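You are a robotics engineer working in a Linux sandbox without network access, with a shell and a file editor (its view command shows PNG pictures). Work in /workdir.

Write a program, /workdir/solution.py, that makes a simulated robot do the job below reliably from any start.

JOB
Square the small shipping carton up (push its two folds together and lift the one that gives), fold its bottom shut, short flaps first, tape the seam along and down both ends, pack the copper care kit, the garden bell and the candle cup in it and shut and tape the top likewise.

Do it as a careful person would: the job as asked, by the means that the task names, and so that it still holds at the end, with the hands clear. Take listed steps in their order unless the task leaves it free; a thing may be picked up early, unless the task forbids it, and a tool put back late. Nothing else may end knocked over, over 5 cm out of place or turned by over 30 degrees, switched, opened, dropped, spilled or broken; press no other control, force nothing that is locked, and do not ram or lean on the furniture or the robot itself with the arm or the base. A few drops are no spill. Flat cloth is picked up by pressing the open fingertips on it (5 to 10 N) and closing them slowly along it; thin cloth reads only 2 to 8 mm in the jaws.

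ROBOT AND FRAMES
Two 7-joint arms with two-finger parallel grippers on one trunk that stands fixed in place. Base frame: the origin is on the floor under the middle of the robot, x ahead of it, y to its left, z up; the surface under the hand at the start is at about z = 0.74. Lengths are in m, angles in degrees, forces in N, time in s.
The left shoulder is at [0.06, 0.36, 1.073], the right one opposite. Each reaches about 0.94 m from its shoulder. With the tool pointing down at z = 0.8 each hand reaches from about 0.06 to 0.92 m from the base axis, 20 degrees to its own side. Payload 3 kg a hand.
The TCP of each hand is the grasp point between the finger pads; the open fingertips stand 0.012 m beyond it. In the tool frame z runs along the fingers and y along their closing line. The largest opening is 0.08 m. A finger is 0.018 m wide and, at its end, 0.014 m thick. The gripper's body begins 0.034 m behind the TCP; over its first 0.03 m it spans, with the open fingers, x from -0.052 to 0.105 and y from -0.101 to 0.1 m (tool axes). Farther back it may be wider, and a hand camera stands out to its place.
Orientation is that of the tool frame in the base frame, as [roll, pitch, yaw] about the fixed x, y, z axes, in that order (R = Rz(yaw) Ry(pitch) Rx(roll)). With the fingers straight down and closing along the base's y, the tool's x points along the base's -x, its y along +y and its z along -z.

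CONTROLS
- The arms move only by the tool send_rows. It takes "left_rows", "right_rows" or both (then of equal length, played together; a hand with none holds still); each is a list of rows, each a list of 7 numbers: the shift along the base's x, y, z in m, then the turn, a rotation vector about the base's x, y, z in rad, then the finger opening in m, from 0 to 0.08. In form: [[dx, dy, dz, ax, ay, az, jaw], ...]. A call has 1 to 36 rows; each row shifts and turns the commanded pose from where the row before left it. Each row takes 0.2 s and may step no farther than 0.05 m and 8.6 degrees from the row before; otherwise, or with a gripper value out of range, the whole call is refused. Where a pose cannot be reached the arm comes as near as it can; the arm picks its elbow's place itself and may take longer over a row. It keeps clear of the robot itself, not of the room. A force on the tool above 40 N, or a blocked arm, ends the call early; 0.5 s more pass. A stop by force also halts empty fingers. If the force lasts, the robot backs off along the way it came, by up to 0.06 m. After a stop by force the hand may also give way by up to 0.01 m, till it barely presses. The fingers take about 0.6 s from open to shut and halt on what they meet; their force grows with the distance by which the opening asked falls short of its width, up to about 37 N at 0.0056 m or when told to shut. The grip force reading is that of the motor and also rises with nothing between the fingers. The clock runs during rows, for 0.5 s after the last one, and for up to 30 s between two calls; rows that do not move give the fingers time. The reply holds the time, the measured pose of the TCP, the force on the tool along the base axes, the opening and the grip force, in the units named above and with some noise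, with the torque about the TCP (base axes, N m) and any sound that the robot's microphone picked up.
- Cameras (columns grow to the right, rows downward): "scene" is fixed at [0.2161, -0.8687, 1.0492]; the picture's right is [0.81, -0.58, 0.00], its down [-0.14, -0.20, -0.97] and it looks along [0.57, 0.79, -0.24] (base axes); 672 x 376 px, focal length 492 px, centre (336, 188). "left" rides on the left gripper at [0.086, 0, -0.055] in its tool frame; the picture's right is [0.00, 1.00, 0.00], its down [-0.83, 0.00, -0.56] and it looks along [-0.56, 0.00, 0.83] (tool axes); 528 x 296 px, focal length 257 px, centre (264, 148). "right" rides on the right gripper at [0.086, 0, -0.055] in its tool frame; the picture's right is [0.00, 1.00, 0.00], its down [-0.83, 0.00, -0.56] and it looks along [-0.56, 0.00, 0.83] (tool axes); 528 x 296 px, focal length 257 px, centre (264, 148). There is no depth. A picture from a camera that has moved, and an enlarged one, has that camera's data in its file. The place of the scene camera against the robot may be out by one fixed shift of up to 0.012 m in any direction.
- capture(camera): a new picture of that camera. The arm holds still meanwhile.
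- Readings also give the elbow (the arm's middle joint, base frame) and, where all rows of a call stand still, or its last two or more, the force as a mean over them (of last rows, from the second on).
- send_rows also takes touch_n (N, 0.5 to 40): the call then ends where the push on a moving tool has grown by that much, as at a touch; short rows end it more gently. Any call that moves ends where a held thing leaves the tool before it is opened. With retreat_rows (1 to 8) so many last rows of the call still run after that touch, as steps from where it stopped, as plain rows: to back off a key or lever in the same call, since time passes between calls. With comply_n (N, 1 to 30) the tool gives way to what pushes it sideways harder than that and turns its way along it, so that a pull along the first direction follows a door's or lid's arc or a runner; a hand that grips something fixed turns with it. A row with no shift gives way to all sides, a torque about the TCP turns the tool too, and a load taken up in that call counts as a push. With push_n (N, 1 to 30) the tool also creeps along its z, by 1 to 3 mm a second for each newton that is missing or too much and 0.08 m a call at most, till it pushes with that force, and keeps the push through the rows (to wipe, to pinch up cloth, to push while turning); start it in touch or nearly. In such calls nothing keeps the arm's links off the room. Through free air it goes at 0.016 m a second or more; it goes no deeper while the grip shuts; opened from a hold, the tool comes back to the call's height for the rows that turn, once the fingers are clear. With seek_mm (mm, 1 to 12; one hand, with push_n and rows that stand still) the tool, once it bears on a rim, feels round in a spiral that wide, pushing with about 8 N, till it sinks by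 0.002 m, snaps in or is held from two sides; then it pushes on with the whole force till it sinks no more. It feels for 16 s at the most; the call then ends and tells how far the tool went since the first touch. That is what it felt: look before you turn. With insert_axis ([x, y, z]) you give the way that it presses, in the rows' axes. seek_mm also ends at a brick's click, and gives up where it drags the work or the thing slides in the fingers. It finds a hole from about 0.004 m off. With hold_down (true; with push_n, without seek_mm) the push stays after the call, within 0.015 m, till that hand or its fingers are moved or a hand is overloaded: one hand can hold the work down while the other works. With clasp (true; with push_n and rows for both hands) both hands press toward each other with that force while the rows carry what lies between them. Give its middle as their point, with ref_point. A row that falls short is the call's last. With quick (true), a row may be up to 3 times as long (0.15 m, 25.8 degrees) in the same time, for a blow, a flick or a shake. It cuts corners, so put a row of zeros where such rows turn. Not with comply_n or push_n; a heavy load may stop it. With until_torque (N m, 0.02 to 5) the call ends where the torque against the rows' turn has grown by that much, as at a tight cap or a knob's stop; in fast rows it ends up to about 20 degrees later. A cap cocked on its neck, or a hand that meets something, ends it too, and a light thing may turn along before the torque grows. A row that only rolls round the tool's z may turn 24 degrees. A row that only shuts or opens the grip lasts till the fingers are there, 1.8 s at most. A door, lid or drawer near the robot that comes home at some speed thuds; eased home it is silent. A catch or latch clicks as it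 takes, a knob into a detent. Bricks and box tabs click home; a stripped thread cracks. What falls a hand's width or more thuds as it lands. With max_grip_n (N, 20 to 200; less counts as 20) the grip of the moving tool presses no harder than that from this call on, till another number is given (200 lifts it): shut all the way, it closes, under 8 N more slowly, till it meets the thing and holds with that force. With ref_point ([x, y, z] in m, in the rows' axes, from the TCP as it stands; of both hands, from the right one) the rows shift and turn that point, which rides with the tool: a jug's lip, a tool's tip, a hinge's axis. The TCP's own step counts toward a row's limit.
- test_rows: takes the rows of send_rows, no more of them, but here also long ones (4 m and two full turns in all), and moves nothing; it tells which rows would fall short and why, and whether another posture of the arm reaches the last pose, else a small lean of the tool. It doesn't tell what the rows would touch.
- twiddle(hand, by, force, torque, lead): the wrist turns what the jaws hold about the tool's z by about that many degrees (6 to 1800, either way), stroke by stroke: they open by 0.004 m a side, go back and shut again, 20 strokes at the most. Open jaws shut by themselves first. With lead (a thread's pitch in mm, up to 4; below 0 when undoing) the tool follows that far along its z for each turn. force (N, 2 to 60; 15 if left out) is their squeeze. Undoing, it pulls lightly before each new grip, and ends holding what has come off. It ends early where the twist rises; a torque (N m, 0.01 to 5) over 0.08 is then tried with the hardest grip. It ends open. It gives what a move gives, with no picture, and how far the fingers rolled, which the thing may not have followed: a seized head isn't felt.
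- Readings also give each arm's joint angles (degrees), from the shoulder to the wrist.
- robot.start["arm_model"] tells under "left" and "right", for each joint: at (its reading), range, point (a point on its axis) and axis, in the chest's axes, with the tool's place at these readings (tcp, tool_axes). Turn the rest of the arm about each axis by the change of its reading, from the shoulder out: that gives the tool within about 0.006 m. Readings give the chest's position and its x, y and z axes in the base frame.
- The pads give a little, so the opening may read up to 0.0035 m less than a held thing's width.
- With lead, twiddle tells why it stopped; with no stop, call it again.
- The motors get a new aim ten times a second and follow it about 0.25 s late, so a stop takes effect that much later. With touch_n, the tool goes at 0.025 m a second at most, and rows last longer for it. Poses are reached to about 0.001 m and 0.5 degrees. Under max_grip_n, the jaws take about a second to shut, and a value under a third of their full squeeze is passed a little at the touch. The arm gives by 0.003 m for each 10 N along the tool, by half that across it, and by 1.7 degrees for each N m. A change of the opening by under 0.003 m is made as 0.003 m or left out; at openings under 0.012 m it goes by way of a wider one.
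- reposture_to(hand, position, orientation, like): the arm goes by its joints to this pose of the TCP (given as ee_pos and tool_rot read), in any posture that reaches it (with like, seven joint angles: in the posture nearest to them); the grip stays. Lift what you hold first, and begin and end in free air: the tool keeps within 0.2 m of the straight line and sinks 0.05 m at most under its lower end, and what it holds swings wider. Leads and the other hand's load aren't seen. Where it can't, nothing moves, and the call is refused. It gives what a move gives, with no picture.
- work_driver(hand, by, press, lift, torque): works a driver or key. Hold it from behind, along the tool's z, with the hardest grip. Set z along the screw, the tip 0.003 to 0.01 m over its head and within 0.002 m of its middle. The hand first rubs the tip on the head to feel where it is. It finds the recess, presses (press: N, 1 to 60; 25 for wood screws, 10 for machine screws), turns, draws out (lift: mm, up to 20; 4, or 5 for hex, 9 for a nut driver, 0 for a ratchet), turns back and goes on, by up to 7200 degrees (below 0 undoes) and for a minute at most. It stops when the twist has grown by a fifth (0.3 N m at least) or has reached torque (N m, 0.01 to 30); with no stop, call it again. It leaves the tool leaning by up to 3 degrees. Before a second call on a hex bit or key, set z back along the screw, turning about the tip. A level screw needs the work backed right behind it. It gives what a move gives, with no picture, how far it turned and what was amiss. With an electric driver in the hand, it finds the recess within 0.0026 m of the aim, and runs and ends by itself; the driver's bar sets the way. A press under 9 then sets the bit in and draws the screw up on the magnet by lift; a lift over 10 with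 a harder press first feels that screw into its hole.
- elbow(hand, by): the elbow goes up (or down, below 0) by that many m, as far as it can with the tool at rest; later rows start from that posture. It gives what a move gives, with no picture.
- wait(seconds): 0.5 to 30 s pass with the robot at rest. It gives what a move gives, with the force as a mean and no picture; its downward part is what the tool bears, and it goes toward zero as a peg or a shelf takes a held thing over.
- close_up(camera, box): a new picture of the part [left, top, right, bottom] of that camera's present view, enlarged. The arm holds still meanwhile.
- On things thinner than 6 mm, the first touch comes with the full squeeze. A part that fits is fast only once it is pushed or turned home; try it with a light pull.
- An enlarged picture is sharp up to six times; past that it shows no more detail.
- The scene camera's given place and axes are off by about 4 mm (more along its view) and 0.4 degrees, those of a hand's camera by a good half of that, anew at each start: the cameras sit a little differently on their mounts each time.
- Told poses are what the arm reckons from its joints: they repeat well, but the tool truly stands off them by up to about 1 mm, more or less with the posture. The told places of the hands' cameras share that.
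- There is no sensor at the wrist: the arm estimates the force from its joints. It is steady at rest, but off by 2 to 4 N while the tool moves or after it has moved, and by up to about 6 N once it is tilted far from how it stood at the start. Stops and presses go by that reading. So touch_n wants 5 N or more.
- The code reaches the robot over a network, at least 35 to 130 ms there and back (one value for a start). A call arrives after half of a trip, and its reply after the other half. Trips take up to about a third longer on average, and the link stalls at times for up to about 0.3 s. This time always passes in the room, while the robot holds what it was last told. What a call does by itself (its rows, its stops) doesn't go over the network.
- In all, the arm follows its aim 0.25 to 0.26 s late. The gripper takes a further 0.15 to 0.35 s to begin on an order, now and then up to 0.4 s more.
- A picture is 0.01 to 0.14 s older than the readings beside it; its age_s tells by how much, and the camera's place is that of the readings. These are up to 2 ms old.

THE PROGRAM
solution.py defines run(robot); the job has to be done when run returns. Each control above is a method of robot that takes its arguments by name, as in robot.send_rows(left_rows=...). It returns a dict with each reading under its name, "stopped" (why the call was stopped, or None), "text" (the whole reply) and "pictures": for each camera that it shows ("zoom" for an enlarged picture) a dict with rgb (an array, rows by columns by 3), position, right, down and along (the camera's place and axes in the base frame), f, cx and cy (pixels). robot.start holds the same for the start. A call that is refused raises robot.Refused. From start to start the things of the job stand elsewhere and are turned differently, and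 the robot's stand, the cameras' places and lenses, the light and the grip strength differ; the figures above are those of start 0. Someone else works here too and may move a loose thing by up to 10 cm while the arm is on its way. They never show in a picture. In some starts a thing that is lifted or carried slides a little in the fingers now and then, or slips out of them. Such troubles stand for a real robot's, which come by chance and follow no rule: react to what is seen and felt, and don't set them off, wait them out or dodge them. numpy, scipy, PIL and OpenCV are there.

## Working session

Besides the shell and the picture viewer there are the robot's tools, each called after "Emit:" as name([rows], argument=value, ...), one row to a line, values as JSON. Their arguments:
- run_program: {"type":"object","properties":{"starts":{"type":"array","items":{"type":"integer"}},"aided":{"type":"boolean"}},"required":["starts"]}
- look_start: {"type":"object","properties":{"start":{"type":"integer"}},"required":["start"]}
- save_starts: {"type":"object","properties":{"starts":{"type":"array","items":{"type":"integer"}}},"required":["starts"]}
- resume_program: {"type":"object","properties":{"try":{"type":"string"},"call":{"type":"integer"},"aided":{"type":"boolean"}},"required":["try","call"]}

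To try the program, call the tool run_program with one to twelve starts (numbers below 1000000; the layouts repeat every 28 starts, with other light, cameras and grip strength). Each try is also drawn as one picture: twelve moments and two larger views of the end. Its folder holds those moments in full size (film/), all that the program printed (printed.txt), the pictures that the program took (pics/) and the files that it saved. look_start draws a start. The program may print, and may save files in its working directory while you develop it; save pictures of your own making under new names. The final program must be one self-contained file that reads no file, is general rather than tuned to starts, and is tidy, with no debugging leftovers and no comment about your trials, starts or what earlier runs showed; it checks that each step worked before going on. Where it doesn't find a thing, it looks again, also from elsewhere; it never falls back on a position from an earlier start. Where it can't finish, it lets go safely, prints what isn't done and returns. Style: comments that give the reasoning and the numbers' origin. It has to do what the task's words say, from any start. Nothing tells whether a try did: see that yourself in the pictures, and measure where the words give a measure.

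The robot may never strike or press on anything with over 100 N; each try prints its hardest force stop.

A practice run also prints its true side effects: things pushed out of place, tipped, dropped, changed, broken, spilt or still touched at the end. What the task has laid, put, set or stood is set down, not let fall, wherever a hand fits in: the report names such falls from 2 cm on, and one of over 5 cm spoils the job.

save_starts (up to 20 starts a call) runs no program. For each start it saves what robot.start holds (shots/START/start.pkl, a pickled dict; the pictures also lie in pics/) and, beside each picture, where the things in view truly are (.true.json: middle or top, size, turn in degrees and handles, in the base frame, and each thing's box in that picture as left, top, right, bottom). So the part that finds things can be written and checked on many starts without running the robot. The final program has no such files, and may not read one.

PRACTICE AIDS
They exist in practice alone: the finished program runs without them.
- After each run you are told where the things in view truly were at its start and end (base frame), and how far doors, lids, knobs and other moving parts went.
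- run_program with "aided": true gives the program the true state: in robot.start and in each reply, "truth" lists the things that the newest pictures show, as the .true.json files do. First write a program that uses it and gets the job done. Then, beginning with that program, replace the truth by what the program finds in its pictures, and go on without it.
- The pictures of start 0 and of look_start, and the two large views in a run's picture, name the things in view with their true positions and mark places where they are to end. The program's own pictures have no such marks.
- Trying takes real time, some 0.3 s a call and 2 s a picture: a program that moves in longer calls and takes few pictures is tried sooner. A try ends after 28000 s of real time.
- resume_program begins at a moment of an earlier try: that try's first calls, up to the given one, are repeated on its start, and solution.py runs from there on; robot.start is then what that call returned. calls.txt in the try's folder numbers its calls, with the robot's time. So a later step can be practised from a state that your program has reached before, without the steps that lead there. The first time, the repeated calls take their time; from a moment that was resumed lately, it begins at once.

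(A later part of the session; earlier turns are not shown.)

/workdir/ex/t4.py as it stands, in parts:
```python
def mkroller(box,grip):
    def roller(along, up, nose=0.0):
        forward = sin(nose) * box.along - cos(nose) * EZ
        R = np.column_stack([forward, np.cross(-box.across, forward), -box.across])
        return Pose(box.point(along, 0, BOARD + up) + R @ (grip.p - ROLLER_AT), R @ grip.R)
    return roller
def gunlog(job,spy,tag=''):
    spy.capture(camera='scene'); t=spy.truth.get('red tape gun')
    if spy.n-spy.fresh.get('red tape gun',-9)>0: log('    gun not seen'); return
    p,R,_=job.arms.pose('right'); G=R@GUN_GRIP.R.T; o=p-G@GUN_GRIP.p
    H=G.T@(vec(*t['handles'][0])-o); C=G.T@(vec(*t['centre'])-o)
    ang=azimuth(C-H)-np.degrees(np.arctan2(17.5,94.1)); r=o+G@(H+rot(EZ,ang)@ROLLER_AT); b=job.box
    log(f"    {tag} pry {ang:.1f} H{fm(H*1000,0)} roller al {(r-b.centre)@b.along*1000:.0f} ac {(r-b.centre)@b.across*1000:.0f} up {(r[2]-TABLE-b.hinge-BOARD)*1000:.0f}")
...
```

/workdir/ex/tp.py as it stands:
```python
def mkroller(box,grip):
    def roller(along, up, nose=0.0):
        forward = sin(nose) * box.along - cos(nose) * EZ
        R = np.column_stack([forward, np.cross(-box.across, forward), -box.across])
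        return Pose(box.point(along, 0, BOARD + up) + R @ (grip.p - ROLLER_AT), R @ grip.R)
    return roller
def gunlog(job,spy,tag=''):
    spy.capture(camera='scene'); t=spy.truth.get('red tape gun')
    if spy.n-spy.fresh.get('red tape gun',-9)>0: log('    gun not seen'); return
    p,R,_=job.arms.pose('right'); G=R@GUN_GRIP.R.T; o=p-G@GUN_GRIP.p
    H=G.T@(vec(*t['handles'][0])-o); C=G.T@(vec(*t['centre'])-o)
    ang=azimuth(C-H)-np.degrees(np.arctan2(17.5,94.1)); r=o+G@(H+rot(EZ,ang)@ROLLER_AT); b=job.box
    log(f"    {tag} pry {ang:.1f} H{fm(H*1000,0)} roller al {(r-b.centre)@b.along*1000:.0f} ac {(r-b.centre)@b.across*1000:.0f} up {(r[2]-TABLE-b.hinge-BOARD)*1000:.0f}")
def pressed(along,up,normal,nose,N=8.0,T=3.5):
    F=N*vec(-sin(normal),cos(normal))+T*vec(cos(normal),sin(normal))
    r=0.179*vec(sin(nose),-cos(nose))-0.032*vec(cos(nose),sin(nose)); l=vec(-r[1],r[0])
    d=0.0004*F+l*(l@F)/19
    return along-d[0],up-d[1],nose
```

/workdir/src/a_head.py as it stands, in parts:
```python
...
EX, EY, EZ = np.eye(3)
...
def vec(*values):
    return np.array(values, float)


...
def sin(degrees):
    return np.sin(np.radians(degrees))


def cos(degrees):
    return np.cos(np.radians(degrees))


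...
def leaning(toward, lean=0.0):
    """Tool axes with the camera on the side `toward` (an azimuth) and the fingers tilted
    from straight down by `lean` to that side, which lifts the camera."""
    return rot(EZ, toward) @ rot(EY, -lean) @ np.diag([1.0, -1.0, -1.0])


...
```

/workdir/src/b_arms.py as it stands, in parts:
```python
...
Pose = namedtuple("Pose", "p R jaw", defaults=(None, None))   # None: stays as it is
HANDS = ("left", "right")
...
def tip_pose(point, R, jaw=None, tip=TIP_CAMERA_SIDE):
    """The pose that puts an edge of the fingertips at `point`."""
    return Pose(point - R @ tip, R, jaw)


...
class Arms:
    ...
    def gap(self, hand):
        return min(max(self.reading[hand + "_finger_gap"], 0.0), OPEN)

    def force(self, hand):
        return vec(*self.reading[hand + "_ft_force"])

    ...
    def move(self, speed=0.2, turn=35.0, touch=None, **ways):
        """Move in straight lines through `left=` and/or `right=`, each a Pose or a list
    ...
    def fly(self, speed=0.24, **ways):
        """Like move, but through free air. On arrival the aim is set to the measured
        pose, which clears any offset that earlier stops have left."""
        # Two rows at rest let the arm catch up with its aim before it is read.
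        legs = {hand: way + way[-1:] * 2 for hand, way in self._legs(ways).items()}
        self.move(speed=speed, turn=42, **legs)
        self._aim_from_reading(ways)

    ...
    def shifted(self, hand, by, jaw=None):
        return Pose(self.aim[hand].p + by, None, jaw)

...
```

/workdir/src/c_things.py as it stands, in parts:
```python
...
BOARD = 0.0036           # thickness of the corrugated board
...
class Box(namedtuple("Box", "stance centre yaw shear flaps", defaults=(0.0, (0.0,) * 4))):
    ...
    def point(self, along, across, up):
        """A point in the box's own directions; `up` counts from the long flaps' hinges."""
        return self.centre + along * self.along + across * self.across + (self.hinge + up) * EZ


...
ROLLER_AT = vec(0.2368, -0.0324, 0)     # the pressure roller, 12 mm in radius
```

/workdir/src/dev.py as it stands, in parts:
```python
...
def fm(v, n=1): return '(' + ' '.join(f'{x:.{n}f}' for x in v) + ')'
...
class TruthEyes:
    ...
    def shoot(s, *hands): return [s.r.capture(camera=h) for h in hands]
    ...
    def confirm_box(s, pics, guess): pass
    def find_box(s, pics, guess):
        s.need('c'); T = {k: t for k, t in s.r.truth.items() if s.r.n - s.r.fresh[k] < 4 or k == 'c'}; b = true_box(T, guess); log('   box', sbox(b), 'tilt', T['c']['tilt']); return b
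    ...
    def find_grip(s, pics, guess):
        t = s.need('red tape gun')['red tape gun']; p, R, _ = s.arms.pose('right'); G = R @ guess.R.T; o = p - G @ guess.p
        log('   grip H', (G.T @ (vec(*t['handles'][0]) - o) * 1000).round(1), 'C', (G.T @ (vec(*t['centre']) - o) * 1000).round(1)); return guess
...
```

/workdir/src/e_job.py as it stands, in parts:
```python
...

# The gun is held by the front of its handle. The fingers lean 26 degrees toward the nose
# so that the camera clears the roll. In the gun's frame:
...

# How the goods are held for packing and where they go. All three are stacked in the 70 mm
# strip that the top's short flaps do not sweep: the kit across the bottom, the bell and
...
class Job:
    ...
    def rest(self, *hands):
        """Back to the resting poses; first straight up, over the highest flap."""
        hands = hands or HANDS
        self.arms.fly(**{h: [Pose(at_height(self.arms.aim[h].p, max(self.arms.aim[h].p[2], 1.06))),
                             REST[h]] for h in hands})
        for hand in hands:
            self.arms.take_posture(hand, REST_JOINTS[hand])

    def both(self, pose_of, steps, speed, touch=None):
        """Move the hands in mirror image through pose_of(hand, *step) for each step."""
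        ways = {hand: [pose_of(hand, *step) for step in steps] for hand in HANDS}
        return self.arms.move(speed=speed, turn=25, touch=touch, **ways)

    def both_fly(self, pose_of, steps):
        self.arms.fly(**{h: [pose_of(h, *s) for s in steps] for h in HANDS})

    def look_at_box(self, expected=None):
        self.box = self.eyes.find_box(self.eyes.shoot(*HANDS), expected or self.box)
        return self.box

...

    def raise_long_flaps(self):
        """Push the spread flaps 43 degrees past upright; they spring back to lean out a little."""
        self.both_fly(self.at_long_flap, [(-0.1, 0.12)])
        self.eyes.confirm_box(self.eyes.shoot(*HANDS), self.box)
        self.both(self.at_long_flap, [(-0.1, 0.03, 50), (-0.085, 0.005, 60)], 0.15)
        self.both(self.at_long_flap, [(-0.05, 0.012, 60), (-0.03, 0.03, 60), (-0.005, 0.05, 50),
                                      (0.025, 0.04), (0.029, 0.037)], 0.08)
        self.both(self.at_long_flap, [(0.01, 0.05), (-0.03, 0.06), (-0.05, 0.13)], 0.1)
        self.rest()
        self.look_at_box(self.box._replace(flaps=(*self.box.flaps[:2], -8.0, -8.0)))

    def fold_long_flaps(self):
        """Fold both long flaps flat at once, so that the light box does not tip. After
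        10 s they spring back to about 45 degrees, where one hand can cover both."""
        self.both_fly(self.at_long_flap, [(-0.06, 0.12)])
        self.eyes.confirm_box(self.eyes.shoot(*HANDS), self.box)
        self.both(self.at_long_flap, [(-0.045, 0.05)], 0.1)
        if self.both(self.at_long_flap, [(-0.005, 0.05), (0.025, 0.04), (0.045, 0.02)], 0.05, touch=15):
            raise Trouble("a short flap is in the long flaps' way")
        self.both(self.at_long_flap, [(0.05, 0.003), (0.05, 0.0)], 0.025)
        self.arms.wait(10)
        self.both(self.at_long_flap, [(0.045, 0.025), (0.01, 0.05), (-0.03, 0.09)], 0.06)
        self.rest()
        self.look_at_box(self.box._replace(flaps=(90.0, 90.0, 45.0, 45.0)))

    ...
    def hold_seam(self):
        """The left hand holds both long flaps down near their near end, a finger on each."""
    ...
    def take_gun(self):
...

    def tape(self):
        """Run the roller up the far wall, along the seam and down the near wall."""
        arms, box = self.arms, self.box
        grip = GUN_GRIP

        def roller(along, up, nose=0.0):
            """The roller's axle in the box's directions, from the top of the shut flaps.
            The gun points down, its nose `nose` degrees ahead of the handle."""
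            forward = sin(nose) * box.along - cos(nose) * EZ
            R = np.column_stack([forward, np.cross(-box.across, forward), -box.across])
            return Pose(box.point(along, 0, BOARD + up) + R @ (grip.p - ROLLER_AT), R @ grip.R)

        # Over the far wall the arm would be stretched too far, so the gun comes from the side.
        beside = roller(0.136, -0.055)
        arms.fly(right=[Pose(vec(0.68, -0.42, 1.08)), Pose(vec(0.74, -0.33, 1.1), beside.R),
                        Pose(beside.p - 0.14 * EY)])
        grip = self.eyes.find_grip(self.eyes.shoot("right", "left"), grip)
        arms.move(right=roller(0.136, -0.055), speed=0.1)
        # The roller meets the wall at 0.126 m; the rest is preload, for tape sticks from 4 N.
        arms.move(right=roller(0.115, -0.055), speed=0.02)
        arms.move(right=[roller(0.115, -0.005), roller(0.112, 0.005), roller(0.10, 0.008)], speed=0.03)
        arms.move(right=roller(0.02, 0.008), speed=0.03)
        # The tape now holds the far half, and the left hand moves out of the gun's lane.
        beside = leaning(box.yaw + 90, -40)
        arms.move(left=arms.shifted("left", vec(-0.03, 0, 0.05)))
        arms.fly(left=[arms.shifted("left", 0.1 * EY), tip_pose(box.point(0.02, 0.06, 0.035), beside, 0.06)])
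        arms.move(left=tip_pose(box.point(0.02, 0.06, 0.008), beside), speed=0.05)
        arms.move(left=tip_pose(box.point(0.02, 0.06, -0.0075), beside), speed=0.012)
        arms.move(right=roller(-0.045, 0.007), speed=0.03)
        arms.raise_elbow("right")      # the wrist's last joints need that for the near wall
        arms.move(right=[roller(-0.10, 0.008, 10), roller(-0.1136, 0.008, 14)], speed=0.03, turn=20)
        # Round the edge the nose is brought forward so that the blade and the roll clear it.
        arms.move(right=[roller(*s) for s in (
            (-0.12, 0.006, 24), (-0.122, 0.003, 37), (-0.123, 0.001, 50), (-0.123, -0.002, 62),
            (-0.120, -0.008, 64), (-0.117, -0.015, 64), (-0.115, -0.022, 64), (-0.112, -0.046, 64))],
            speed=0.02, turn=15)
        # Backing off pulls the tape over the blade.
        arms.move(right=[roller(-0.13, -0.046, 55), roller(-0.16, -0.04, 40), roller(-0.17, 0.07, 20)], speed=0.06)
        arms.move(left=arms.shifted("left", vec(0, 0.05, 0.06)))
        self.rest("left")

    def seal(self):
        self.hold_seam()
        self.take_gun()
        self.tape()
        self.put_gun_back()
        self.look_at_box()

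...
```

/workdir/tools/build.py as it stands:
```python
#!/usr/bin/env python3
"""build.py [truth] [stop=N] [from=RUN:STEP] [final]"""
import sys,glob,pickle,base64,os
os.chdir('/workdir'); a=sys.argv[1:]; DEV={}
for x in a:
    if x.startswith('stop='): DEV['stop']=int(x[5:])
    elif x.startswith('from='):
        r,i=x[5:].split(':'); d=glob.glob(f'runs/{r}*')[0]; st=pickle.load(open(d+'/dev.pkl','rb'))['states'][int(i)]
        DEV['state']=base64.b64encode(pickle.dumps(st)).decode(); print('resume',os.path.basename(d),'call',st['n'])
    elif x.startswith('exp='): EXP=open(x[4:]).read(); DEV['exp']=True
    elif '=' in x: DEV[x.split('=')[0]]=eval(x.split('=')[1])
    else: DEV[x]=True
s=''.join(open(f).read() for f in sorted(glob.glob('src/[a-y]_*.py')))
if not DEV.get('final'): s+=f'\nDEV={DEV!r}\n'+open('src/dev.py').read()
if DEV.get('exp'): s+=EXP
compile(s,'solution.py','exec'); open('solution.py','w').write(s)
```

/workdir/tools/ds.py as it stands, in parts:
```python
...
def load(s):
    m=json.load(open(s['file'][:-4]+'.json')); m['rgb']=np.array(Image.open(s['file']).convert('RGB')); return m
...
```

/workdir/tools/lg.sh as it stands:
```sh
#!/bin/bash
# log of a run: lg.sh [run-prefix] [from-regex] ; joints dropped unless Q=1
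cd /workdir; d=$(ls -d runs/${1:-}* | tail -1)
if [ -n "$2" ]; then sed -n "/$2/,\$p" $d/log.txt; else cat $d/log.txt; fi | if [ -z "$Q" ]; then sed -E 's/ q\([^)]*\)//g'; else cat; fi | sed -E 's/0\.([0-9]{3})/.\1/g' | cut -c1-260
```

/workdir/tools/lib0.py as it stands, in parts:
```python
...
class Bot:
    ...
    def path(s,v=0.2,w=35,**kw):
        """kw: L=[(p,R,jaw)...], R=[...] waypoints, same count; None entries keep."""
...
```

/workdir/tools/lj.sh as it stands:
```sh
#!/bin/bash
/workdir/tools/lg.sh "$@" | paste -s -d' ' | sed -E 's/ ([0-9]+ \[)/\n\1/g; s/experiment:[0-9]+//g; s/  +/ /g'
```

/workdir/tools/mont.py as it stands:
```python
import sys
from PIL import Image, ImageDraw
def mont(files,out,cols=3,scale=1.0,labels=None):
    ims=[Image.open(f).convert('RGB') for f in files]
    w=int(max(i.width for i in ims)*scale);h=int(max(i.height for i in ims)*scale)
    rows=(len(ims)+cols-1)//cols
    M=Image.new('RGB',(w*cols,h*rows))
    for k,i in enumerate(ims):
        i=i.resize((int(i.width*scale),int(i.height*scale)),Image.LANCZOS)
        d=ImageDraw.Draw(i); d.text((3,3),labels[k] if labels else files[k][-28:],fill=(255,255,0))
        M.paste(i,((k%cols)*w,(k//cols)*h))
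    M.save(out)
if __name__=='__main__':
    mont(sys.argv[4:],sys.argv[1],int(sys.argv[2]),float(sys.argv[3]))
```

```bash
cd /workdir && Q=1 tools/lj.sh 064 | tail -28 | sed 's/go:[0-9]*//' | cut -c1-250; python3 - <<'E'
import sys,glob; sys.path.insert(0,'tools')
from mont import mont
F=sorted(glob.glob('runs/064*/pics/*zoom*.png')); print(F); mont(F,'v/a.png',2,1.0,['']*len(F))
E
```

```text
164 [286] R p(.402 -.100 1.016) F(4 1 -3) T(-0.30 0.53 0.41) g22.1/20 q(-18 -30 45 168 132 70 -209) (-130 -16 66) pry -0.5 H(2 0 1) roller al -129 ac -2 up -19
166 [287] R p(.407 -.099 1.017) F(2 1 -3) T(-0.43 0.66 0.61) g22.1/20 q(-20 -30 46 168 132 70 -208) (-124 -16 66) pry -0.7 H(3 1 0) roller al -124 ac -0 up -20
168 [288] R p(.410 -.099 1.016) F(0 2 -3) T(-0.35 1.00 0.21) g22.3/20 q(-21 -29 47 167 132 70 -208) heard: rip (-121 -16 66) pry -1.6 H(3 1 -0) roller al -124 ac -0 up -25
170 [290] R p(.413 -.100 1.015) F(0 2 -2) T(-0.34 0.93 0.38) g22.9/20 q(-22 -29 48 167 132 71 -208) (-118 -16 66) pry -2.9 H(3 3 -0) roller al -124 ac -0 up -28
173 [291] R p(.415 -.099 1.016) F(-0 1 -3) T(-0.36 1.01 0.51) g23.4/20 q(-23 -28 48 166 131 71 -208) (-115 -16 66) pry -4.7 H(3 5 -1) roller al -124 ac 1 up -33
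175 [292] R p(.419 -.099 1.015) F(-1 2 -3) T(-0.53 0.68 0.53) g24.0/20 q(-25 -28 50 166 131 71 -208) (-112 -16 66) pry -5.9 H(3 5 -1) roller al -124 ac 1 up -36
177 [294] R p(.419 -.099 1.001) F(-0 2 -3) T(-0.23 0.56 0.49) g24.2/20 q(-34 -30 59 166 134 76 -208) heard: rip (-111 -30 66) pry -6.9 H(4 7 -1) roller al -124 ac 1 up -52
179 [295] R p(.420 -.099 .986) F(0 1 -2) T(-0.28 0.81 0.57) g24.2/20 q(-42 -32 68 166 136 80 -208) (-110 -45 66) pry -6.7 H(4 6 -1) roller al -123 ac 2 up -67
['runs/064_start13/pics/206_zoom.png', 'runs/064_start13/pics/215_zoom.png']
```

View /workdir/v/a.png

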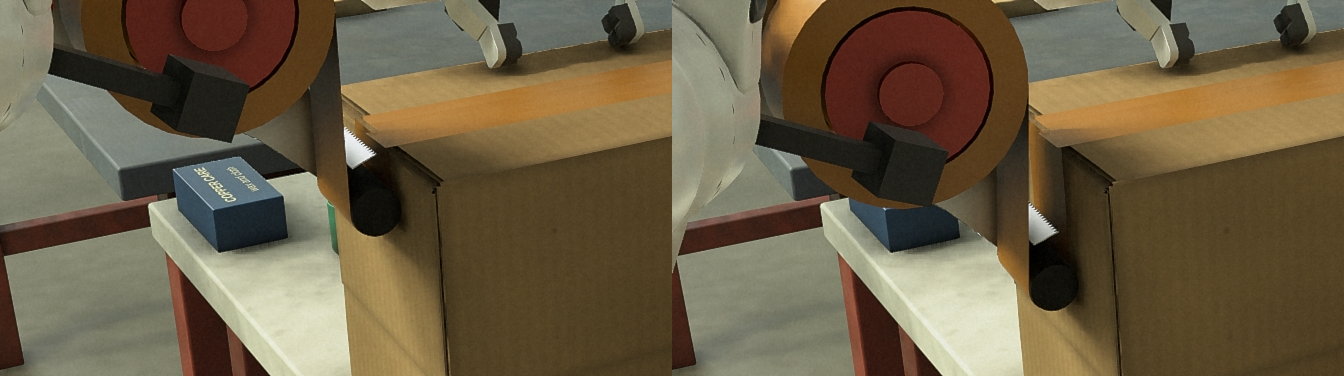

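```bash
cd /workdir && cat tools/lay.py; python3 - <<'E'
import json,glob,numpy as np
for s in range(28):
    T={}
    for f in glob.glob(f'shots/{s}/pics/*.true.json'):
        d=json.load(open(f)); d=d if isinstance(d,list) else d.get('things',d)
        for t in d: T[t['name']]=t
    g=T.get('red tape gun')
    if not g: print(s,'-',end=' | '); continue
    y=np.radians(g['yaw']); p=np.array(g['handles'][0])+0.062*np.array([np.cos(y),np.sin(y),0])
    print(s,p[:2].round(2),round(g['yaw']),'r%.3f'%np.hypot(np.hypot(p[0]-.06,p[1]+.36)-.088,0.1),end=' | ')
E
```

```text
import json,glob,numpy as np
def lay(i):
    T={}
    for f in glob.glob(f'/workdir/shots/{i}/pics/000_*.true.json'):
        d=json.load(open(f)); d=d if isinstance(d,list) else d.get('things',d)
        for t in d: T[t['name'].replace('small shipping carton','c').strip()]=t
    return T
if __name__=='__main__':
  names=set()
  for i in range(28):
    T=lay(i); names|=set(T)
    f=lambda k:('%5.2f %5.2f %4d'%(*T[k]['centre'][:2],T[k]['yaw'])) if k in T else ' '*16
    print('%2d'%i,'|'.join(f(k) for k in ('c','copper care kit','garden bell','candle cup','red tape gun','carton leaflet')))
  print([n for n in names if not n.startswith('c ')])
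  for i in (12,17,18,19,25,4,7):
    T=lay(i); print(i,[(k,t['centre'],t.get('size'),t.get('yaw')) for k,t in T.items() if not k.startswith('c ') and k not in ('c','copper care kit','garden bell','candle cup','red tape gun')])
0 - | 1 - | 2 - | 3 - | 4 [ 0.75 -0.58] 10 r0.640 | 5 [ 0.73 -0.56] 19 r0.619 | 6 - | 7 - | 8 - | 9 [ 0.7  -0.58] 10 r0.593 | 10 [ 0.7  -0.63] 10 r0.611 | 11 [ 0.67 -0.55] 17 r0.565 | 12 - | 13 - | 14 [ 0.67 -0.67] 17 r0.609 | 15 - | 16 [ 0.7  -0.68] 10 r0.631 | 17 - | 18 - | 19 [ 0.7  -0.53] 10 r0.579 | 20 - | 21 - | 22 [ 0.67 -0.48] 11 r0.546 | 23 - | 24 - | 25 - | 26 [ 0.68 -0.7 ] -7 r0.623 | 27 - | 
```

```bash
cd /workdir && python3 tools/lay.py | head -28; python3 - <<'E'
import json,glob,numpy as np,pickle
for d in sorted(glob.glob('runs/049*')):
    try: T=json.load(open(d+'/truth.json'))
    except Exception as e: print(d,e); continue
    def walk(o):
        if isinstance(o,dict):
            if o.get('name')=='red tape gun': yield o
            else:
                for v in o.values(): yield from walk(v)
        elif isinstance(o,list):
            for v in o: yield from walk(v)
    g=next(walk(T),None)
    if g:
        y=np.radians(g['yaw']); p=np.array(g['handles'][0])+0.062*np.array([np.cos(y),np.sin(y),0])
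        print(d[-7:],p[:2].round(2),round(g['yaw']),'r%.3f'%np.hypot(np.hypot(p[0]-.06,p[1]+.36)-.088,0.1),end=' | ')
    else: print(d[-7:],'-',end=' | ')
E
```

```text
 0  0.71 -0.27  -80| 0.60 -0.06  -92| 0.69  0.04   49| 0.77 -0.06  167|                |                
 1  0.72 -0.19  -94| 0.64  0.14 -134| 0.64  0.01 -126| 0.81  0.14 -129|                |                
 2  0.74 -0.17  -90| 0.69  0.12   26| 0.78  0.12  -76| 0.81  0.21  146|                |                
 3  0.72 -0.22  -64| 0.75  0.05  -32| 0.87  0.02  -12| 0.71  0.17  -45|                |                
 4  0.74 -0.12  -90| 0.68  0.08 -103| 0.88  0.15 -125| 0.78  0.28 -101| 0.77 -0.56   10|                
 5  0.70 -0.11  -67| 0.73  0.30  -64| 0.74  0.08    8| 0.61  0.14  120| 0.75 -0.54   19| 1.00 -0.10  -78
 6  0.75 -0.16  -90| 0.72  0.04   18| 0.84  0.06 -103| 0.73  0.15  -70|                |                
 7  0.76 -0.19  -91| 0.80  0.23  109| 0.78  0.04  -12| 0.70  0.25   57|                |                
 8  0.69 -0.15  -74| 0.80  0.21  -37| 0.85  0.04 -115| 0.67  0.24  140|                |                
 9  0.75 -0.16 -107| 0.67  0.11   24| 0.77  0.01  107| 0.55  0.14 -154| 0.72 -0.56   10|                
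10  0.70 -0.21  -99| 0.60  0.01   36| 0.70 -0.02   57| 0.63  0.20   98| 0.72 -0.61   10|                
11  0.73 -0.10  -97| 0.81  0.12   89| 0.70  0.18  130| 0.59  0.12  153| 0.70 -0.53   17|                
12  0.70 -0.21  -81| 0.68  0.16  168| 0.75  0.00  -21| 0.82  0.15 -133|                |                
13  0.69 -0.19  -65| 0.89  0.17  173| 0.72  0.05  139| 0.67  0.18  -45|                |                
14  0.70 -0.17 -103| 0.68  0.09   22| 0.78  0.03 -163| 0.57  0.00 -108| 0.70 -0.65   17|                
15  0.72 -0.17 -113| 0.70  0.07 -130| 0.88 -0.04   36| 0.66  0.20  -12|                |                
16  0.73 -0.26 -106| 0.60  0.09 -166| 0.65 -0.05  115| 0.73  0.20 -156| 0.72 -0.66   10|                
17  0.65 -0.18  -97| 0.73  0.09    4| 0.69 -0.01   62| 0.72  0.19 -130|                |                
18  0.68 -0.17  -73| 0.65  0.03 -173| 0.77  0.15    9| 0.81  0.06  147|                |                
19  0.69 -0.07  -90| 0.69  0.22  -10| 0.59  0.17   28| 0.82  0.25  115| 0.72 -0.51   10| 1.03 -0.15  -90
20  0.69 -0.07  -90| 0.71  0.34   86| 0.83  0.20  -48| 0.55  0.23 -122|                |                
21  0.69 -0.04  -77| 0.77  0.20 -148| 0.89  0.26  164| 0.64  0.16  141|                |                
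22  0.72 -0.12  -84| 0.81  0.21  -77| 0.65  0.04  -82| 0.61  0.19 -146| 0.70 -0.46   11|                
23  0.69 -0.11  -94| 0.82  0.08  144| 0.76  0.33  106| 0.71  0.13 -168|                |                
24  0.74 -0.12  -90| 0.70  0.26  138| 0.73  0.13  176| 0.86  0.17 -140|                |                
25                 | 0.64  0.10  114| 0.79  0.04  -24| 0.78  0.18   85|                |                
26  0.72 -0.27  -90| 0.60  0.01    9| 0.71  0.05  152| 0.71 -0.08  115| 0.71 -0.68   -7|                
27  0.67 -0.14  -74| 0.67  0.14  -35| 0.82  0.07   56| 0.90  0.20  -89|                |                
_start0 [ 0.75 -0.66] 1 r0.675 | start13 [ 0.75 -0.66] -15 r0.669 | start15 [ 0.69 -0.66] 9 r0.616 | start17 [ 0.8  -0.65] 10 r0.713 | start21 [ 0.68 -0.52] 18 r0.562 | start22 [ 0.67 -0.48] 11 r0.546 | runs/049_start25 [Errno 2] No such file or directory: 'runs/049_start25/truth.json'
start26 [ 0.68 -0.7 ] -7 r0.623 | _start3 [ 0.76 -0.61] -8 r0.662 | _start5 [ 0.73 -0.56] 19 r0.619 | _start7 [ 0.75 -0.58] 10 r0.640 | _start9 [ 0.7  -0.58] 10 r0.593 | 
```

```bash
cd /workdir && cat ex/tp.py > ex/t4.py; cat >> ex/t4.py <<'E'
GUN_GRIP = Pose(vec(0.062, 0, 0.0), leaning(180, -10))
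def experiment(job,spy):
    a=job.arms
    job.hold_seam(); job.take_gun(); box=job.box; roller=mkroller(box,GUN_GRIP)
    beside = roller(0.134, -0.055,0)
    a.fly(right=[Pose(vec(0.68, -0.42, 1.08)), Pose(vec(0.74, -0.33, 1.1), beside.R), Pose(beside.p - 0.14 * EY-0.01*EX)])
    spy.capture(camera='right')
    a.move(right=beside,speed=0.1); g0=a.gap('right')
    def go(steps,**k):
        for s in steps:
            a.move(right=roller(*s),speed=0.025,turn=15); gunlog(job,spy,fm(np.array(s)*[1000,1000,1],0))
    go([(0.12,-0.056,-2),(0.114,-0.056,-4),(0.106,-0.056,-6),(0.099,-0.004,-6),(0.106,0.006,-5),(0.106,0.016,-2),(0.102,0.014,0),(0.100,0.006,0),(0.02,0.006,0)])
    beside = leaning(box.yaw + 90, -40)
    a.move(left=a.shifted("left", vec(-0.03, 0, 0.05)))
    a.fly(left=[a.shifted("left", 0.1 * EY), tip_pose(box.point(0.02, 0.06, 0.035), beside, 0.06)])
    a.move(left=tip_pose(box.point(0.02, 0.06, 0.008), beside), speed=0.05)
    a.move(left=tip_pose(box.point(0.02, 0.06, -0.0075), beside), speed=0.012)
    go([(-0.108,0.006,0),(-0.122,0.007,15),(-0.130,0.0,35),(-0.131,-0.010,60),(-0.130,-0.016,80),(-0.122,-0.016,80),(-0.119,-0.016,80),(-0.119,-0.056,80)])
    go([(-0.135, -0.056, 70), (-0.15, -0.056, 45), (-0.19, -0.056, 25),(-0.21, 0.0, 10),(-0.2, 0.07, 10)])
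E
python3 tools/build.py truth T exp=ex/t4.py from=055:9
```

```text
resume 055_start13 call 114
```

Emit:
resume_program(try="055_start13", call=114, aided=true)

```text
start 13: the program ran to its end; ended at 303 s after 67 calls; force stops 0; side effects: ship carton front bottom is still touched; ship gun is still touched; picture: runs/065_start13/film.png
truly, at the start (base frame, m): small shipping carton middle [0.686, -0.186, 0.742], turned -65.0 degrees; copper care kit middle [0.888, 0.166, 0.756], turned 173.0 degrees; small shipping carton inside top [0.64, -0.206, 0.818], turned -65.0 degrees; garden bell middle [0.72, 0.054, 0.765], turned 139.0 degrees; candle cup middle [0.665, 0.185, 0.759], turned -45.0 degrees; small shipping carton back bottom flap middle [0.663, -0.361, 0.751], turned to 0.0 degrees (shut 90.0, open 0.0); small shipping carton front bottom flap middle [0.6, -0.225, 0.742], turned to 0.0 degrees (shut 90.0, open 0.0); small shipping carton left bottom flap middle [0.589, -0.191, 0.748], turned to 0.0 degrees (shut 90.0, open 0.0); small shipping carton right bottom flap middle [0.681, -0.391, 0.744], turned to -0.0 degrees (shut 90.0, open 0.0); small shipping carton back wall middle [0.748, -0.322, 0.751], turned to 178.0 degrees (shut 90.0, open 0.0); small shipping carton left wall middle [0.671, -0.154, 0.748], turned to 2.0 degrees (shut 90.0, open 0.0); small shipping carton right wall middle [0.763, -0.354, 0.744], turned to 2.0 degrees (shut 90.0, open 0.0); small shipping carton back top flap middle [0.833, -0.283, 0.751], turned to 0.0 degrees (shut 90.0, open 0.0); small shipping carton front top flap middle [0.771, -0.146, 0.742], turned to 0.0 degrees (shut 90.0, open 0.0); small shipping carton left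 top flap middle [0.753, -0.116, 0.748], turned to 0.0 degrees (shut 90.0, open 0.0)
truly, at the end (base frame, m): small shipping carton middle [0.686, -0.022, 0.871], turned -179.0 degrees; copper care kit middle [0.6, 0.277, 0.756], turned 90.0 degrees; small shipping carton inside top [0.687, -0.099, 0.921], turned -179.0 degrees; garden bell middle [0.766, 0.197, 0.765], turned 139.0 degrees; candle cup middle [0.665, 0.185, 0.759], turned -45.0 degrees; small shipping carton front bottom flap middle [0.686, -0.06, 0.927], turned to 90.4 degrees (shut 90.0, open 0.0); red tape gun middle [0.507, -0.1, 1.148], turned -2.0 degrees; small shipping carton left bottom flap middle [0.757, -0.097, 0.921], turned to 93.5 degrees (shut 90.0, open 0.0); small shipping carton back bottom flap middle [0.681, -0.138, 0.927], turned to 90.2 degrees (shut 90.0, open 0.0); small shipping carton right bottom flap middle [0.61, -0.101, 0.919], turned to 95.8 degrees (shut 90.0, open 0.0); small shipping carton left wall middle [0.796, -0.098, 0.871], turned to 87.4 degrees (shut 90.0, open 0.0); small shipping carton back wall middle [0.681, -0.176, 0.871], turned to 92.6 degrees (shut 90.0, open 0.0); small shipping carton right wall middle [0.572, -0.1, 0.871], turned to 87.4 degrees (shut 90.0, open 0.0); small shipping carton back top flap middle [0.681, -0.176, 0.778], turned to 0.4 degrees (shut 90.0, open 0.0); small shipping carton right top flap middle [0.572, -0.1, 0.781], turned to -0.0 degrees (shut 90.0, open 0.0); carton leaflet middle [1.054, -0.234, 0.873], turned -103.0 degrees
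truly, parts that move: small shipping carton back bottom flap turns from 90 (shut) to 0 (open) degrees: 0 at the start, 0 to 90.5 on the way, 90.2 at the end; small shipping carton front bottom flap turns from 90 (shut) to 0 (open) degrees: 0 at the start, 0 to 90.4 on the way, 90.4 at the end; small shipping carton left bottom flap turns from 90 (shut) to 0 (open) degrees: 0 at the start, 0 to 93.5 on the way, 93.5 at the end; small shipping carton right bottom flap turns from 90 (shut) to 0 (open) degrees: -0 at the start, -0 to 95.8 on the way, 95.8 at the end; small shipping carton back wall turns from 90 (shut) to 0 (open) degrees: 178 at the start, 92.6 to 178 on the way, 92.6 at the end; small shipping carton left wall turns from 90 (shut) to 0 (open) degrees: 2 at the start, 2 to 87.4 on the way, 87.4 at the end; small shipping carton right wall turns from 90 (shut) to 0 (open) degrees: 2 at the start, 2 to 87.4 on the way, 87.4 at the end; small shipping carton back top flap turns from 90 (shut) to 0 (open) degrees: 0 at the start, 0 to 1.4 on the way, 0.4 at the end
ok 18 calls 181
```

```bash
cd /workdir && Q=1 tools/lj.sh 065 | tail -33 | sed 's/go:[0-9]*//; s/T([^ ]* \([^ ]*\) [^ ]*)/Ty\1/; s/\/20//' | cut -c1-250
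```

```text
124 [227] take_gun:776 R p(.748 -.656 .869) F(1 0 0) Ty0.03 g50.0/0 q(-12 45 -15 86 18 41 -19) 
126 [229] take_gun:779 R p(.749 -.655 .778) F(-1 0 -0) Ty0.14 g50.0/0 q(-13 55 -12 82 19 35 -19) 
127 [230] take_gun:780 R p(.750 -.654 .769) F(-0 -0 1) Ty0.15 g50.0/0 q(-13 56 -12 81 19 34 -19) 
128 [232] take_gun:781 R p(.749 -.654 .769) F(0 -1 1) Ty0.08 g22.0 q(-13 56 -12 81 19 34 -19) 
130 [234] take_gun:784 R p(.749 -.654 .888) F(0 1 -5) Ty0.28 g22.0 q(-12 44 -15 85 16 43 -17) 
131 [240] R p(.839 -.239 1.049) F(2 1 -4) Ty0.20 g22.0 q(-5 59 -3 51 81 94 69) 
133 [242] R p(.848 -.100 1.050) F(2 0 -2) Ty0.17 g22.0 q(5 61 1 48 81 82 73) 
134 [243] R p(.842 -.100 1.049) F(7 2 -2) Ty-0.36 g22.1 q(5 58 1 52 81 81 72) heard: rip (120 -56 -2) pry 0.8 H(-0 -1 0) roller al 127 ac -1 up -56
136 [244] R p(.842 -.100 1.048) F(8 2 0) Ty-0.47 g22.8 q(5 59 1 51 81 82 74) (114 -56 -4) pry 2.7 H(1 -3 1) roller al 127 ac -3 up -58
138 [245] R p(.840 -.099 1.046) F(6 2 -1) Ty-0.57 g23.6 q(4 59 1 51 81 82 76) (106 -56 -6) pry 5.3 H(1 -6 -0) roller al 126 ac -1 up -60
140 [248] R p(.833 -.100 1.097) F(8 -0 -3) Ty-0.63 g24.2 q(6 53 -2 54 83 84 78) heard: rip (99 -4 -6) pry 7.7 H(2 -8 -0) roller al 128 ac -1 up -10
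142 [249] R p(.836 -.100 1.107) F(5 2 -3) Ty-0.03 g23.6 q(6 54 -2 52 83 84 80) (106 6 -5) pry 5.4 H(2 -6 -1) roller al 122 ac 0 up 1
144 [250] R p(.827 -.099 1.120) F(3 1 -4) Ty0.22 g22.0 q(6 50 -2 57 83 83 76) (106 16 -2) pry -0.6 H(3 0 -0) roller al 104 ac -1 up 14
146 [252] R p(.816 -.099 1.119) F(4 1 -2) Ty0.42 g22.0 q(6 46 -2 63 83 82 72) (102 14 0) pry -0.4 H(3 0 1) roller al 99 ac -1 up 12
148 [253] R p(.815 -.099 1.116) F(4 2 5) Ty0.37 g22.0 q(6 46 -2 64 83 82 71) heard: rip (100 6 0) pry -0.6 H(3 0 1) roller al 97 ac -2 up 9
150 [256] R p(.735 -.099 1.115) F(5 1 7) Ty0.41 g22.0 q(7 29 -1 90 84 80 62) heard: rip, rip (20 6 0) pry -0.7 H(3 0 1) roller al 17 ac -2 up 9
152 [258] L p(.574 -.098 .984) F(2 -2 0) Ty0.01 g60.4/0 q(31 22 14 108 -47 36 78) 
153 [262] L p(.703 -.038 .977) F(3 -4 0) Ty0.15 g60.4/0 q(-19 55 60 90 -12 39 -62) 
154 [263] L p(.702 -.039 .950) F(2 0 0) Ty0.04 g60.4/0 q(-18 56 58 91 -12 36 -64) 
155 [265] L p(.702 -.039 .943) F(-3 0 19) Ty0.31 g60.6/0 q(-18 58 59 91 -14 36 -63) 
156 [270] R p(.607 -.099 1.115) F(5 1 8) Ty0.42 g22.0 q(7 8 1 119 86 77 54) heard: rip, rip, rip (-108 6 0) pry -0.0 H(2 -1 1) roller al -109 ac -1 up 8
158 [274] R p(.547 -.099 1.115) F(4 0 -3) Ty0.45 g22.1 q(8 -2 2 133 90 75 36) (-122 7 15) pry -0.2 H(3 -0 1) roller al -122 ac -1 up 4
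160 [277] R p(.480 -.099 1.092) F(3 2 -3) Ty0.23 g22.1 q(9 -12 3 147 97 72 10) (-130 0 35) pry -0.7 H(2 1 1) roller al -130 ac -1 up -2
162 [281] R p(.416 -.099 1.036) F(4 2 -2) Ty0.44 g22.1 q(10 -14 4 160 107 74 -27) (-131 -10 60) pry -1.1 H(3 1 1) roller al -131 ac -1 up -15
164 [285] R p(.386 -.099 .978) F(4 1 -2) Ty0.24 g22.1 q(10 -5 4 164 112 80 -60) (-130 -16 80) pry -0.8 H(2 1 1) roller al -129 ac -1 up -19
166 [286] R p(.392 -.099 .977) F(-2 1 -2) Ty0.68 g22.1 q(10 -4 4 163 112 80 -59) heard: rip (-122 -16 80) pry -0.8 H(3 1 0) roller al -123 ac -0 up -21
168 [286] R p(.394 -.099 .977) F(-4 2 -2) Ty0.85 g22.4 q(10 -4 4 162 111 80 -59) (-119 -16 80) pry -1.8 H(2 1 0) roller al -122 ac 0 up -25
170 [289] R p(.395 -.099 .937) F(-1 2 -1) Ty0.65 g22.6 q(9 5 4 160 111 82 -66) heard: rip (-119 -56 80) pry -2.6 H(2 2 0) roller al -123 ac 0 up -66
172 [290] R p(.394 -.100 .966) F(4 1 -4) Ty0.53 g22.6 q(10 -2 4 162 111 79 -51) (-135 -56 70) pry -2.3 H(2 2 1) roller al -137 ac -2 up -63
174 [294] R p(.432 -.100 1.022) F(2 0 -4) Ty0.32 g22.6 q(10 -9 4 156 104 74 -13) (-150 -56 45) pry -2.5 H(2 2 1) roller al -156 ac -1 up -61
176 [296] R p(.448 -.100 1.048) F(3 2 -3) Ty0.22 g22.6 q(9 -10 3 152 98 73 14) (-190 -56 25) pry -2.2 H(2 2 -0) roller al -196 ac -1 up -58
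178 [299] R p(.475 -.100 1.109) F(3 1 -4) Ty0.26 g22.2 q(9 -13 2 145 91 74 39) heard: snap (-210 0 10) pry -1.1 H(3 1 1) roller al -213 ac -2 up -1
180 [303] R p(.485 -.099 1.180) F(4 1 -4) Ty0.21 g22.1 q(8 -18 2 140 88 75 49) (-200 70 10) pry -1.1 H(3 1 -0) roller al -203 ac -1 up 69
```

```bash
cd /workdir && python3 - <<'E'
s=open('src/e_job.py').read()
old=s[s.index('# The gun is held by the front'):s.index('# How the goods are held')]
s=s.replace(old,'''# The gun is held by the very front of its handle: what the roller presses with is limited
# by the leverage that prises the jaws open. The camera is over the handle's rear, which
# keeps the last joint in its range from one end wall to the other. In the gun's frame:
GUN_GRIP = Pose(vec(0.062, 0, 0), leaning(180, -10))

''')
old=s[s.index('    def tape(self):'):s.index('    def seal(self):')]
s=s.replace(old,'''    def tape(self):
        """Run the roller up the far wall, along the seam and down the near wall. The tape
        sticks from 4 N on, and rips audibly off the roll as it does."""
        arms, box = self.arms, self.box
        grip, sunk = GUN_GRIP, 0.0

        def roller(along, up, nose=0.0):
            """The roller's axle in the box's directions, from the top of the shut flaps.
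            The gun points down, its nose `nose` degrees ahead of the handle."""
            forward = sin(nose) * box.along - cos(nose) * EZ
            R = np.column_stack([forward, np.cross(-box.across, forward), -box.across])
            return Pose(box.point(along, 0, BOARD + up - sunk) + R @ (grip.p - ROLLER_AT), R @ grip.R)

        def roll(*steps, speed=0.03):
            arms.heard = ""
            arms.move(right=[roller(*step) for step in steps], speed=speed, turn=20)
            return arms.heard

        # Over the far wall the arm would be stretched too far, so the gun comes from the side.
        beside = roller(0.134, -0.056)
        arms.fly(right=[Pose(vec(0.68, -0.42, 1.08)), Pose(vec(0.74, -0.33, 1.1), beside.R),
                        Pose(beside.p - 0.14 * EY - 0.01 * EX)])
        grip = self.eyes.find_grip(self.eyes.shoot("right", "left"), grip)
        roll((0.134, -0.056), speed=0.1)
        # The roller meets the wall at 0.126 m, and the gun gives by 2 mm for each newton.
        # The push has to keep growing, for jaws that were prised open do not spring back.
        heard = roll((0.112, -0.056, -5), speed=0.02)
        heard += roll((0.104, -0.004, -6))
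        # The roller is lifted over the edge, where it would catch; the tape bridges the gap.
        heard += roll((0.108, 0.006, -5), (0.108, 0.016, -2), (0.102, 0.015))
        free = arms.force("right")[2]
        for _ in range(4):
            heard += roll((0.1, 0.006), speed=0.015)
            missing = 9 - (arms.force("right")[2] - free)
            if abs(missing) < 3:
                break
            sunk += missing / 2500        # the flaps and the arm give by 0.4 mm per newton
        heard += roll((0.02, 0.006))
        # The tape now holds the far half, and the left hand moves out of the gun's lane.
        beside = leaning(box.yaw + 90, -40)
        arms.move(left=arms.shifted("left", vec(-0.03, 0, 0.05)))
        arms.fly(left=[arms.shifted("left", 0.1 * EY), tip_pose(box.point(0.02, 0.06, 0.035), beside, 0.06)])
        arms.move(left=tip_pose(box.point(0.02, 0.06, 0.008), beside), speed=0.05)
        arms.move(left=tip_pose(box.point(0.02, 0.06, -0.0075), beside), speed=0.012)
        heard += roll((-0.108, 0.006))
        # Round the near edge the gun swings until it points at the wall, clear of the edge.
        heard += roll((-0.122, 0.007, 15), (-0.131, 0.0, 35), (-0.132, -0.01, 60), (-0.131, -0.016, 82))
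        heard += roll((-0.118, -0.016, 82), speed=0.015)
        heard += roll((-0.117, -0.052, 82))
        # Backing off pulls the tape over the blade.
        heard += roll((-0.135, -0.052, 70), (-0.15, -0.052, 45), (-0.19, -0.052, 25), (-0.21, 0.0, 10),
                      (-0.2, 0.07, 10), speed=0.08)
        arms.move(left=arms.shifted("left", vec(0, 0.05, 0.06)))
        self.rest("left")

''')
old=s[s.index('    def raise_long_flaps(self):'):s.index('    def fold_long_flaps(self):')]
s=s.replace(old,'''    def raise_long_flaps(self):
        """Push the spread flaps 43 degrees past upright. They spring back to lean in a little,
        into the short flaps' way, so they are then nudged out to 20 degrees."""
        self.both_fly(self.at_long_flap, [(-0.1, 0.12)])
        self.eyes.confirm_box(self.eyes.shoot(*HANDS), self.box)
        self.both(self.at_long_flap, [(-0.1, 0.03, 50), (-0.085, 0.005, 60)], 0.15)
        self.both(self.at_long_flap, [(-0.05, 0.012, 60), (-0.03, 0.03, 60), (-0.005, 0.05, 50),
                                      (0.025, 0.04), (0.029, 0.037)], 0.08)
        self.both(self.at_long_flap, [(0.01, 0.05), (-0.03, 0.06), (-0.04, 0.11, 35), (0.008, 0.12, 25)], 0.1)
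        self.eyes.find_box(self.eyes.shoot(*HANDS), self.box._replace(flaps=(*self.box.flaps[:2], 7.0, 7.0)))
        self.both(self.at_long_flap, [(0.021, 0.087, 25), (0.034, 0.054, 25), (-0.003, 0.054, 25)], 0.08)
        self.both(self.at_long_flap, [(0.025, 0.06, 25), (0.008, 0.13, 25)], 0.08)
        self.rest()
        self.look_at_box(self.box._replace(flaps=(*self.box.flaps[:2], -8.0, -8.0)))

''')
open('src/e_job.py','w').write(s)
E
python3 tools/build.py truth from=055:9
```

```text
resume 055_start13 call 114
```

Emit:
resume_program(try="055_start13", call=114, aided=true)

```text
start 13: the program ran to its end; ended at 631 s after 228 calls; force stops 0; side effects: none; picture: runs/066_start13/film.png
truly, at the start (base frame, m): small shipping carton middle [0.686, -0.186, 0.742], turned -65.0 degrees; copper care kit middle [0.888, 0.166, 0.756], turned 173.0 degrees; small shipping carton inside top [0.64, -0.206, 0.818], turned -65.0 degrees; garden bell middle [0.72, 0.054, 0.765], turned 139.0 degrees; candle cup middle [0.665, 0.185, 0.759], turned -45.0 degrees; small shipping carton back bottom flap middle [0.663, -0.361, 0.751], turned to 0.0 degrees (shut 90.0, open 0.0); small shipping carton front bottom flap middle [0.6, -0.225, 0.742], turned to 0.0 degrees (shut 90.0, open 0.0); small shipping carton left bottom flap middle [0.589, -0.191, 0.748], turned to 0.0 degrees (shut 90.0, open 0.0); small shipping carton right bottom flap middle [0.681, -0.391, 0.744], turned to -0.0 degrees (shut 90.0, open 0.0); small shipping carton back wall middle [0.748, -0.322, 0.751], turned to 178.0 degrees (shut 90.0, open 0.0); small shipping carton left wall middle [0.671, -0.154, 0.748], turned to 2.0 degrees (shut 90.0, open 0.0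); small shipping carton right wall middle [0.763, -0.354, 0.744], turned to 2.0 degrees (shut 90.0, open 0.0); small shipping carton back top flap middle [0.833, -0.283, 0.751], turned to 0.0 degrees (shut 90.0, open 0.0); small shipping carton front top flap middle [0.771, -0.146, 0.742], turned to 0.0 degrees (shut 90.0, open 0.0); small shipping carton left top flap middle [0.753, -0.116, 0.748], turned to 0.0 degrees (shut 90.0, open 0.0)
truly, at the end (base frame, m): small shipping carton middle [0.674, -0.021, 0.797], turned 1.0 degrees; small shipping carton front top flap middle [0.675, -0.059, 0.853], turned to 90.4 degrees (shut 90.0, open 0.0); small shipping carton left top flap middle [0.605, -0.098, 0.846], turned to 94.1 degrees (shut 90.0, open 0.0); small shipping carton back top flap middle [0.683, -0.136, 0.853], turned to 90.2 degrees (shut 90.0, open 0.0); small shipping carton left wall middle [0.567, -0.1, 0.797], turned to 87.5 degrees (shut 90.0, open 0.0); small shipping carton back wall middle [0.684, -0.174, 0.797], turned to 92.5 degrees (shut 90.0, open 0.0); small shipping carton right top flap middle [0.753, -0.098, 0.846], turned to 94.6 degrees (shut 90.0, open 0.0)
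truly, parts that move: small shipping carton back bottom flap turns from 90 (shut) to 0 (open) degrees: 0 at the start, 0 to 90.5 on the way, 90 at the end; small shipping carton front bottom flap turns from 90 (shut) to 0 (open) degrees: 0 at the start, 0 to 90.4 on the way, 90 at the end; small shipping carton left bottom flap turns from 90 (shut) to 0 (open) degrees: 0 at the start, 0 to 93.5 on the way, 90.3 at the end; small shipping carton right bottom flap turns from 90 (shut) to 0 (open) degrees: -0 at the start, -0 to 95.8 on the way, 92.2 at the end; small shipping carton back wall turns from 90 (shut) to 0 (open) degrees: 178 at the start, 92.5 to 178 on the way, 92.5 at the end; small shipping carton left wall turns from 90 (shut) to 0 (open) degrees: 2 at the start, 2 to 87.5 on the way, 87.5 at the end; small shipping carton right wall turns from 90 (shut) to 0 (open) degrees: 2 at the start, 2 to 87.5 on the way, 87.5 at the end; small shipping carton back top flap turns from 90 (shut) to 0 (open) degrees: 0 at the start, -119.2 to 90.4 on the way, 90.2 at the end
ok 18 calls 342
```

```bash
cd /workdir && tools/lg.sh 066 | grep -E "heard|box|==|stop|reach|Trouble|STALE" | cut -c1-200
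```

```text
== 9 tape the bottom (call 114)
   box inverted (.6820 -.0983) yaw 0.0 shear 2.6 flaps (94 96 90 90) tilt 90
135 [244] tape:828 R p(.843 -.100 1.047) F(7 2 -1) g22.8 heard: rip
136 [246] tape:829 R p(.838 -.100 1.097) F(7 0 -3) g23.8 heard: rip
138 [251] tape:834 R p(.815 -.099 1.115) F(5 1 6) g22.0 heard: rip
139 [254] tape:839 R p(.736 -.099 1.115) F(5 1 6) g22.0 heard: rip, rip
144 [267] tape:846 R p(.608 -.098 1.115) F(5 1 6) g22.0 heard: rip, rip, rip
147 [280] tape:849 R p(.392 -.098 .969) F(-4 2 -2) g22.6 heard: rip
148 [282] tape:850 R p(.394 -.098 .934) F(-4 4 -0) g22.9 heard: rip
149 [288] tape:852 R p(.483 -.099 1.177) F(4 1 -3) g22.0 heard: snap
   box inverted (.6818 -.0935) yaw 1.0 shear 2.6 flaps (94 96 90 90) tilt 90
== 10 turn the box over (call 162)
   box upright (.6775 -.0997) yaw 0.0 shear -2.6 flaps (0 -0 1 1) tilt 90
== 11 spread the top's long flaps (call 175)
   box upright (.6770 -.1000) yaw 0.0 shear -2.6 flaps (0 -0 -60 -60) tilt 90
== 12 pack the goods (call 184)
   box upright (.6769 -.0990) yaw 0.0 shear -2.6 flaps (0 -0 -60 -60) tilt 90
== 13 raise the top's long flaps (call 233)
   box upright (.6740 -.1010) yaw 0.0 shear -2.6 flaps (0 -0 7 7) tilt 90
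   box upright (.6739 -.1010) yaw 0.0 shear -2.6 flaps (0 -0 -7 -7) tilt 90
== 14 turn the short flaps toward the hands (call 248)
   box upright (.6796 -.0992) yaw 90.0 shear -2.6 flaps (0 -0 -7 -6) tilt 90
== 15 fold the top's short flaps (call 260)
   box upright (.6790 -.0985) yaw 90.0 shear -2.6 flaps (95 94 -7 -6) tilt 90
== 16 turn the seam toward the robot (call 271)
   box upright (.6786 -.0997) yaw 1.0 shear -2.6 flaps (95 94 -7 -6) tilt 90
== 17 fold the top's long flaps (call 283)
   box upright (.6785 -.0995) yaw 1.0 shear -2.6 flaps (95 94 41 42) tilt 90
== 18 tape the top (call 294)
   box upright (.6785 -.0995) yaw 1.0 shear -2.6 flaps (95 94 90 90) tilt 90
315 [565] tape:828 R p(.839 -.097 .972) F(7 2 -3) g23.0 heard: rip
316 [567] tape:829 R p(.834 -.097 1.024) F(6 2 -5) g23.9 heard: rip
318 [571] tape:834 R p(.811 -.097 1.041) F(3 0 4) g22.0 heard: rip
319 [574] tape:839 R p(.731 -.098 1.041) F(3 2 4) g22.0 heard: rip, rip
324 [587] tape:846 R p(.604 -.101 1.041) F(4 2 5) g22.0 heard: rip, rip, rip, rip
327 [600] tape:849 R p(.388 -.105 .896) F(-6 1 -2) g22.3 heard: rip
328 [602] tape:850 R p(.389 -.104 .861) F(-4 2 -1) g22.4 heard: rip, snap, rip
329 [608] tape:852 R p(.478 -.103 1.105) F(3 2 -4) g22.0 heard: snap
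   box upright (.6789 -.0977) yaw 1.0 shear -2.5 flaps (95 94 90 90) tilt 90
```

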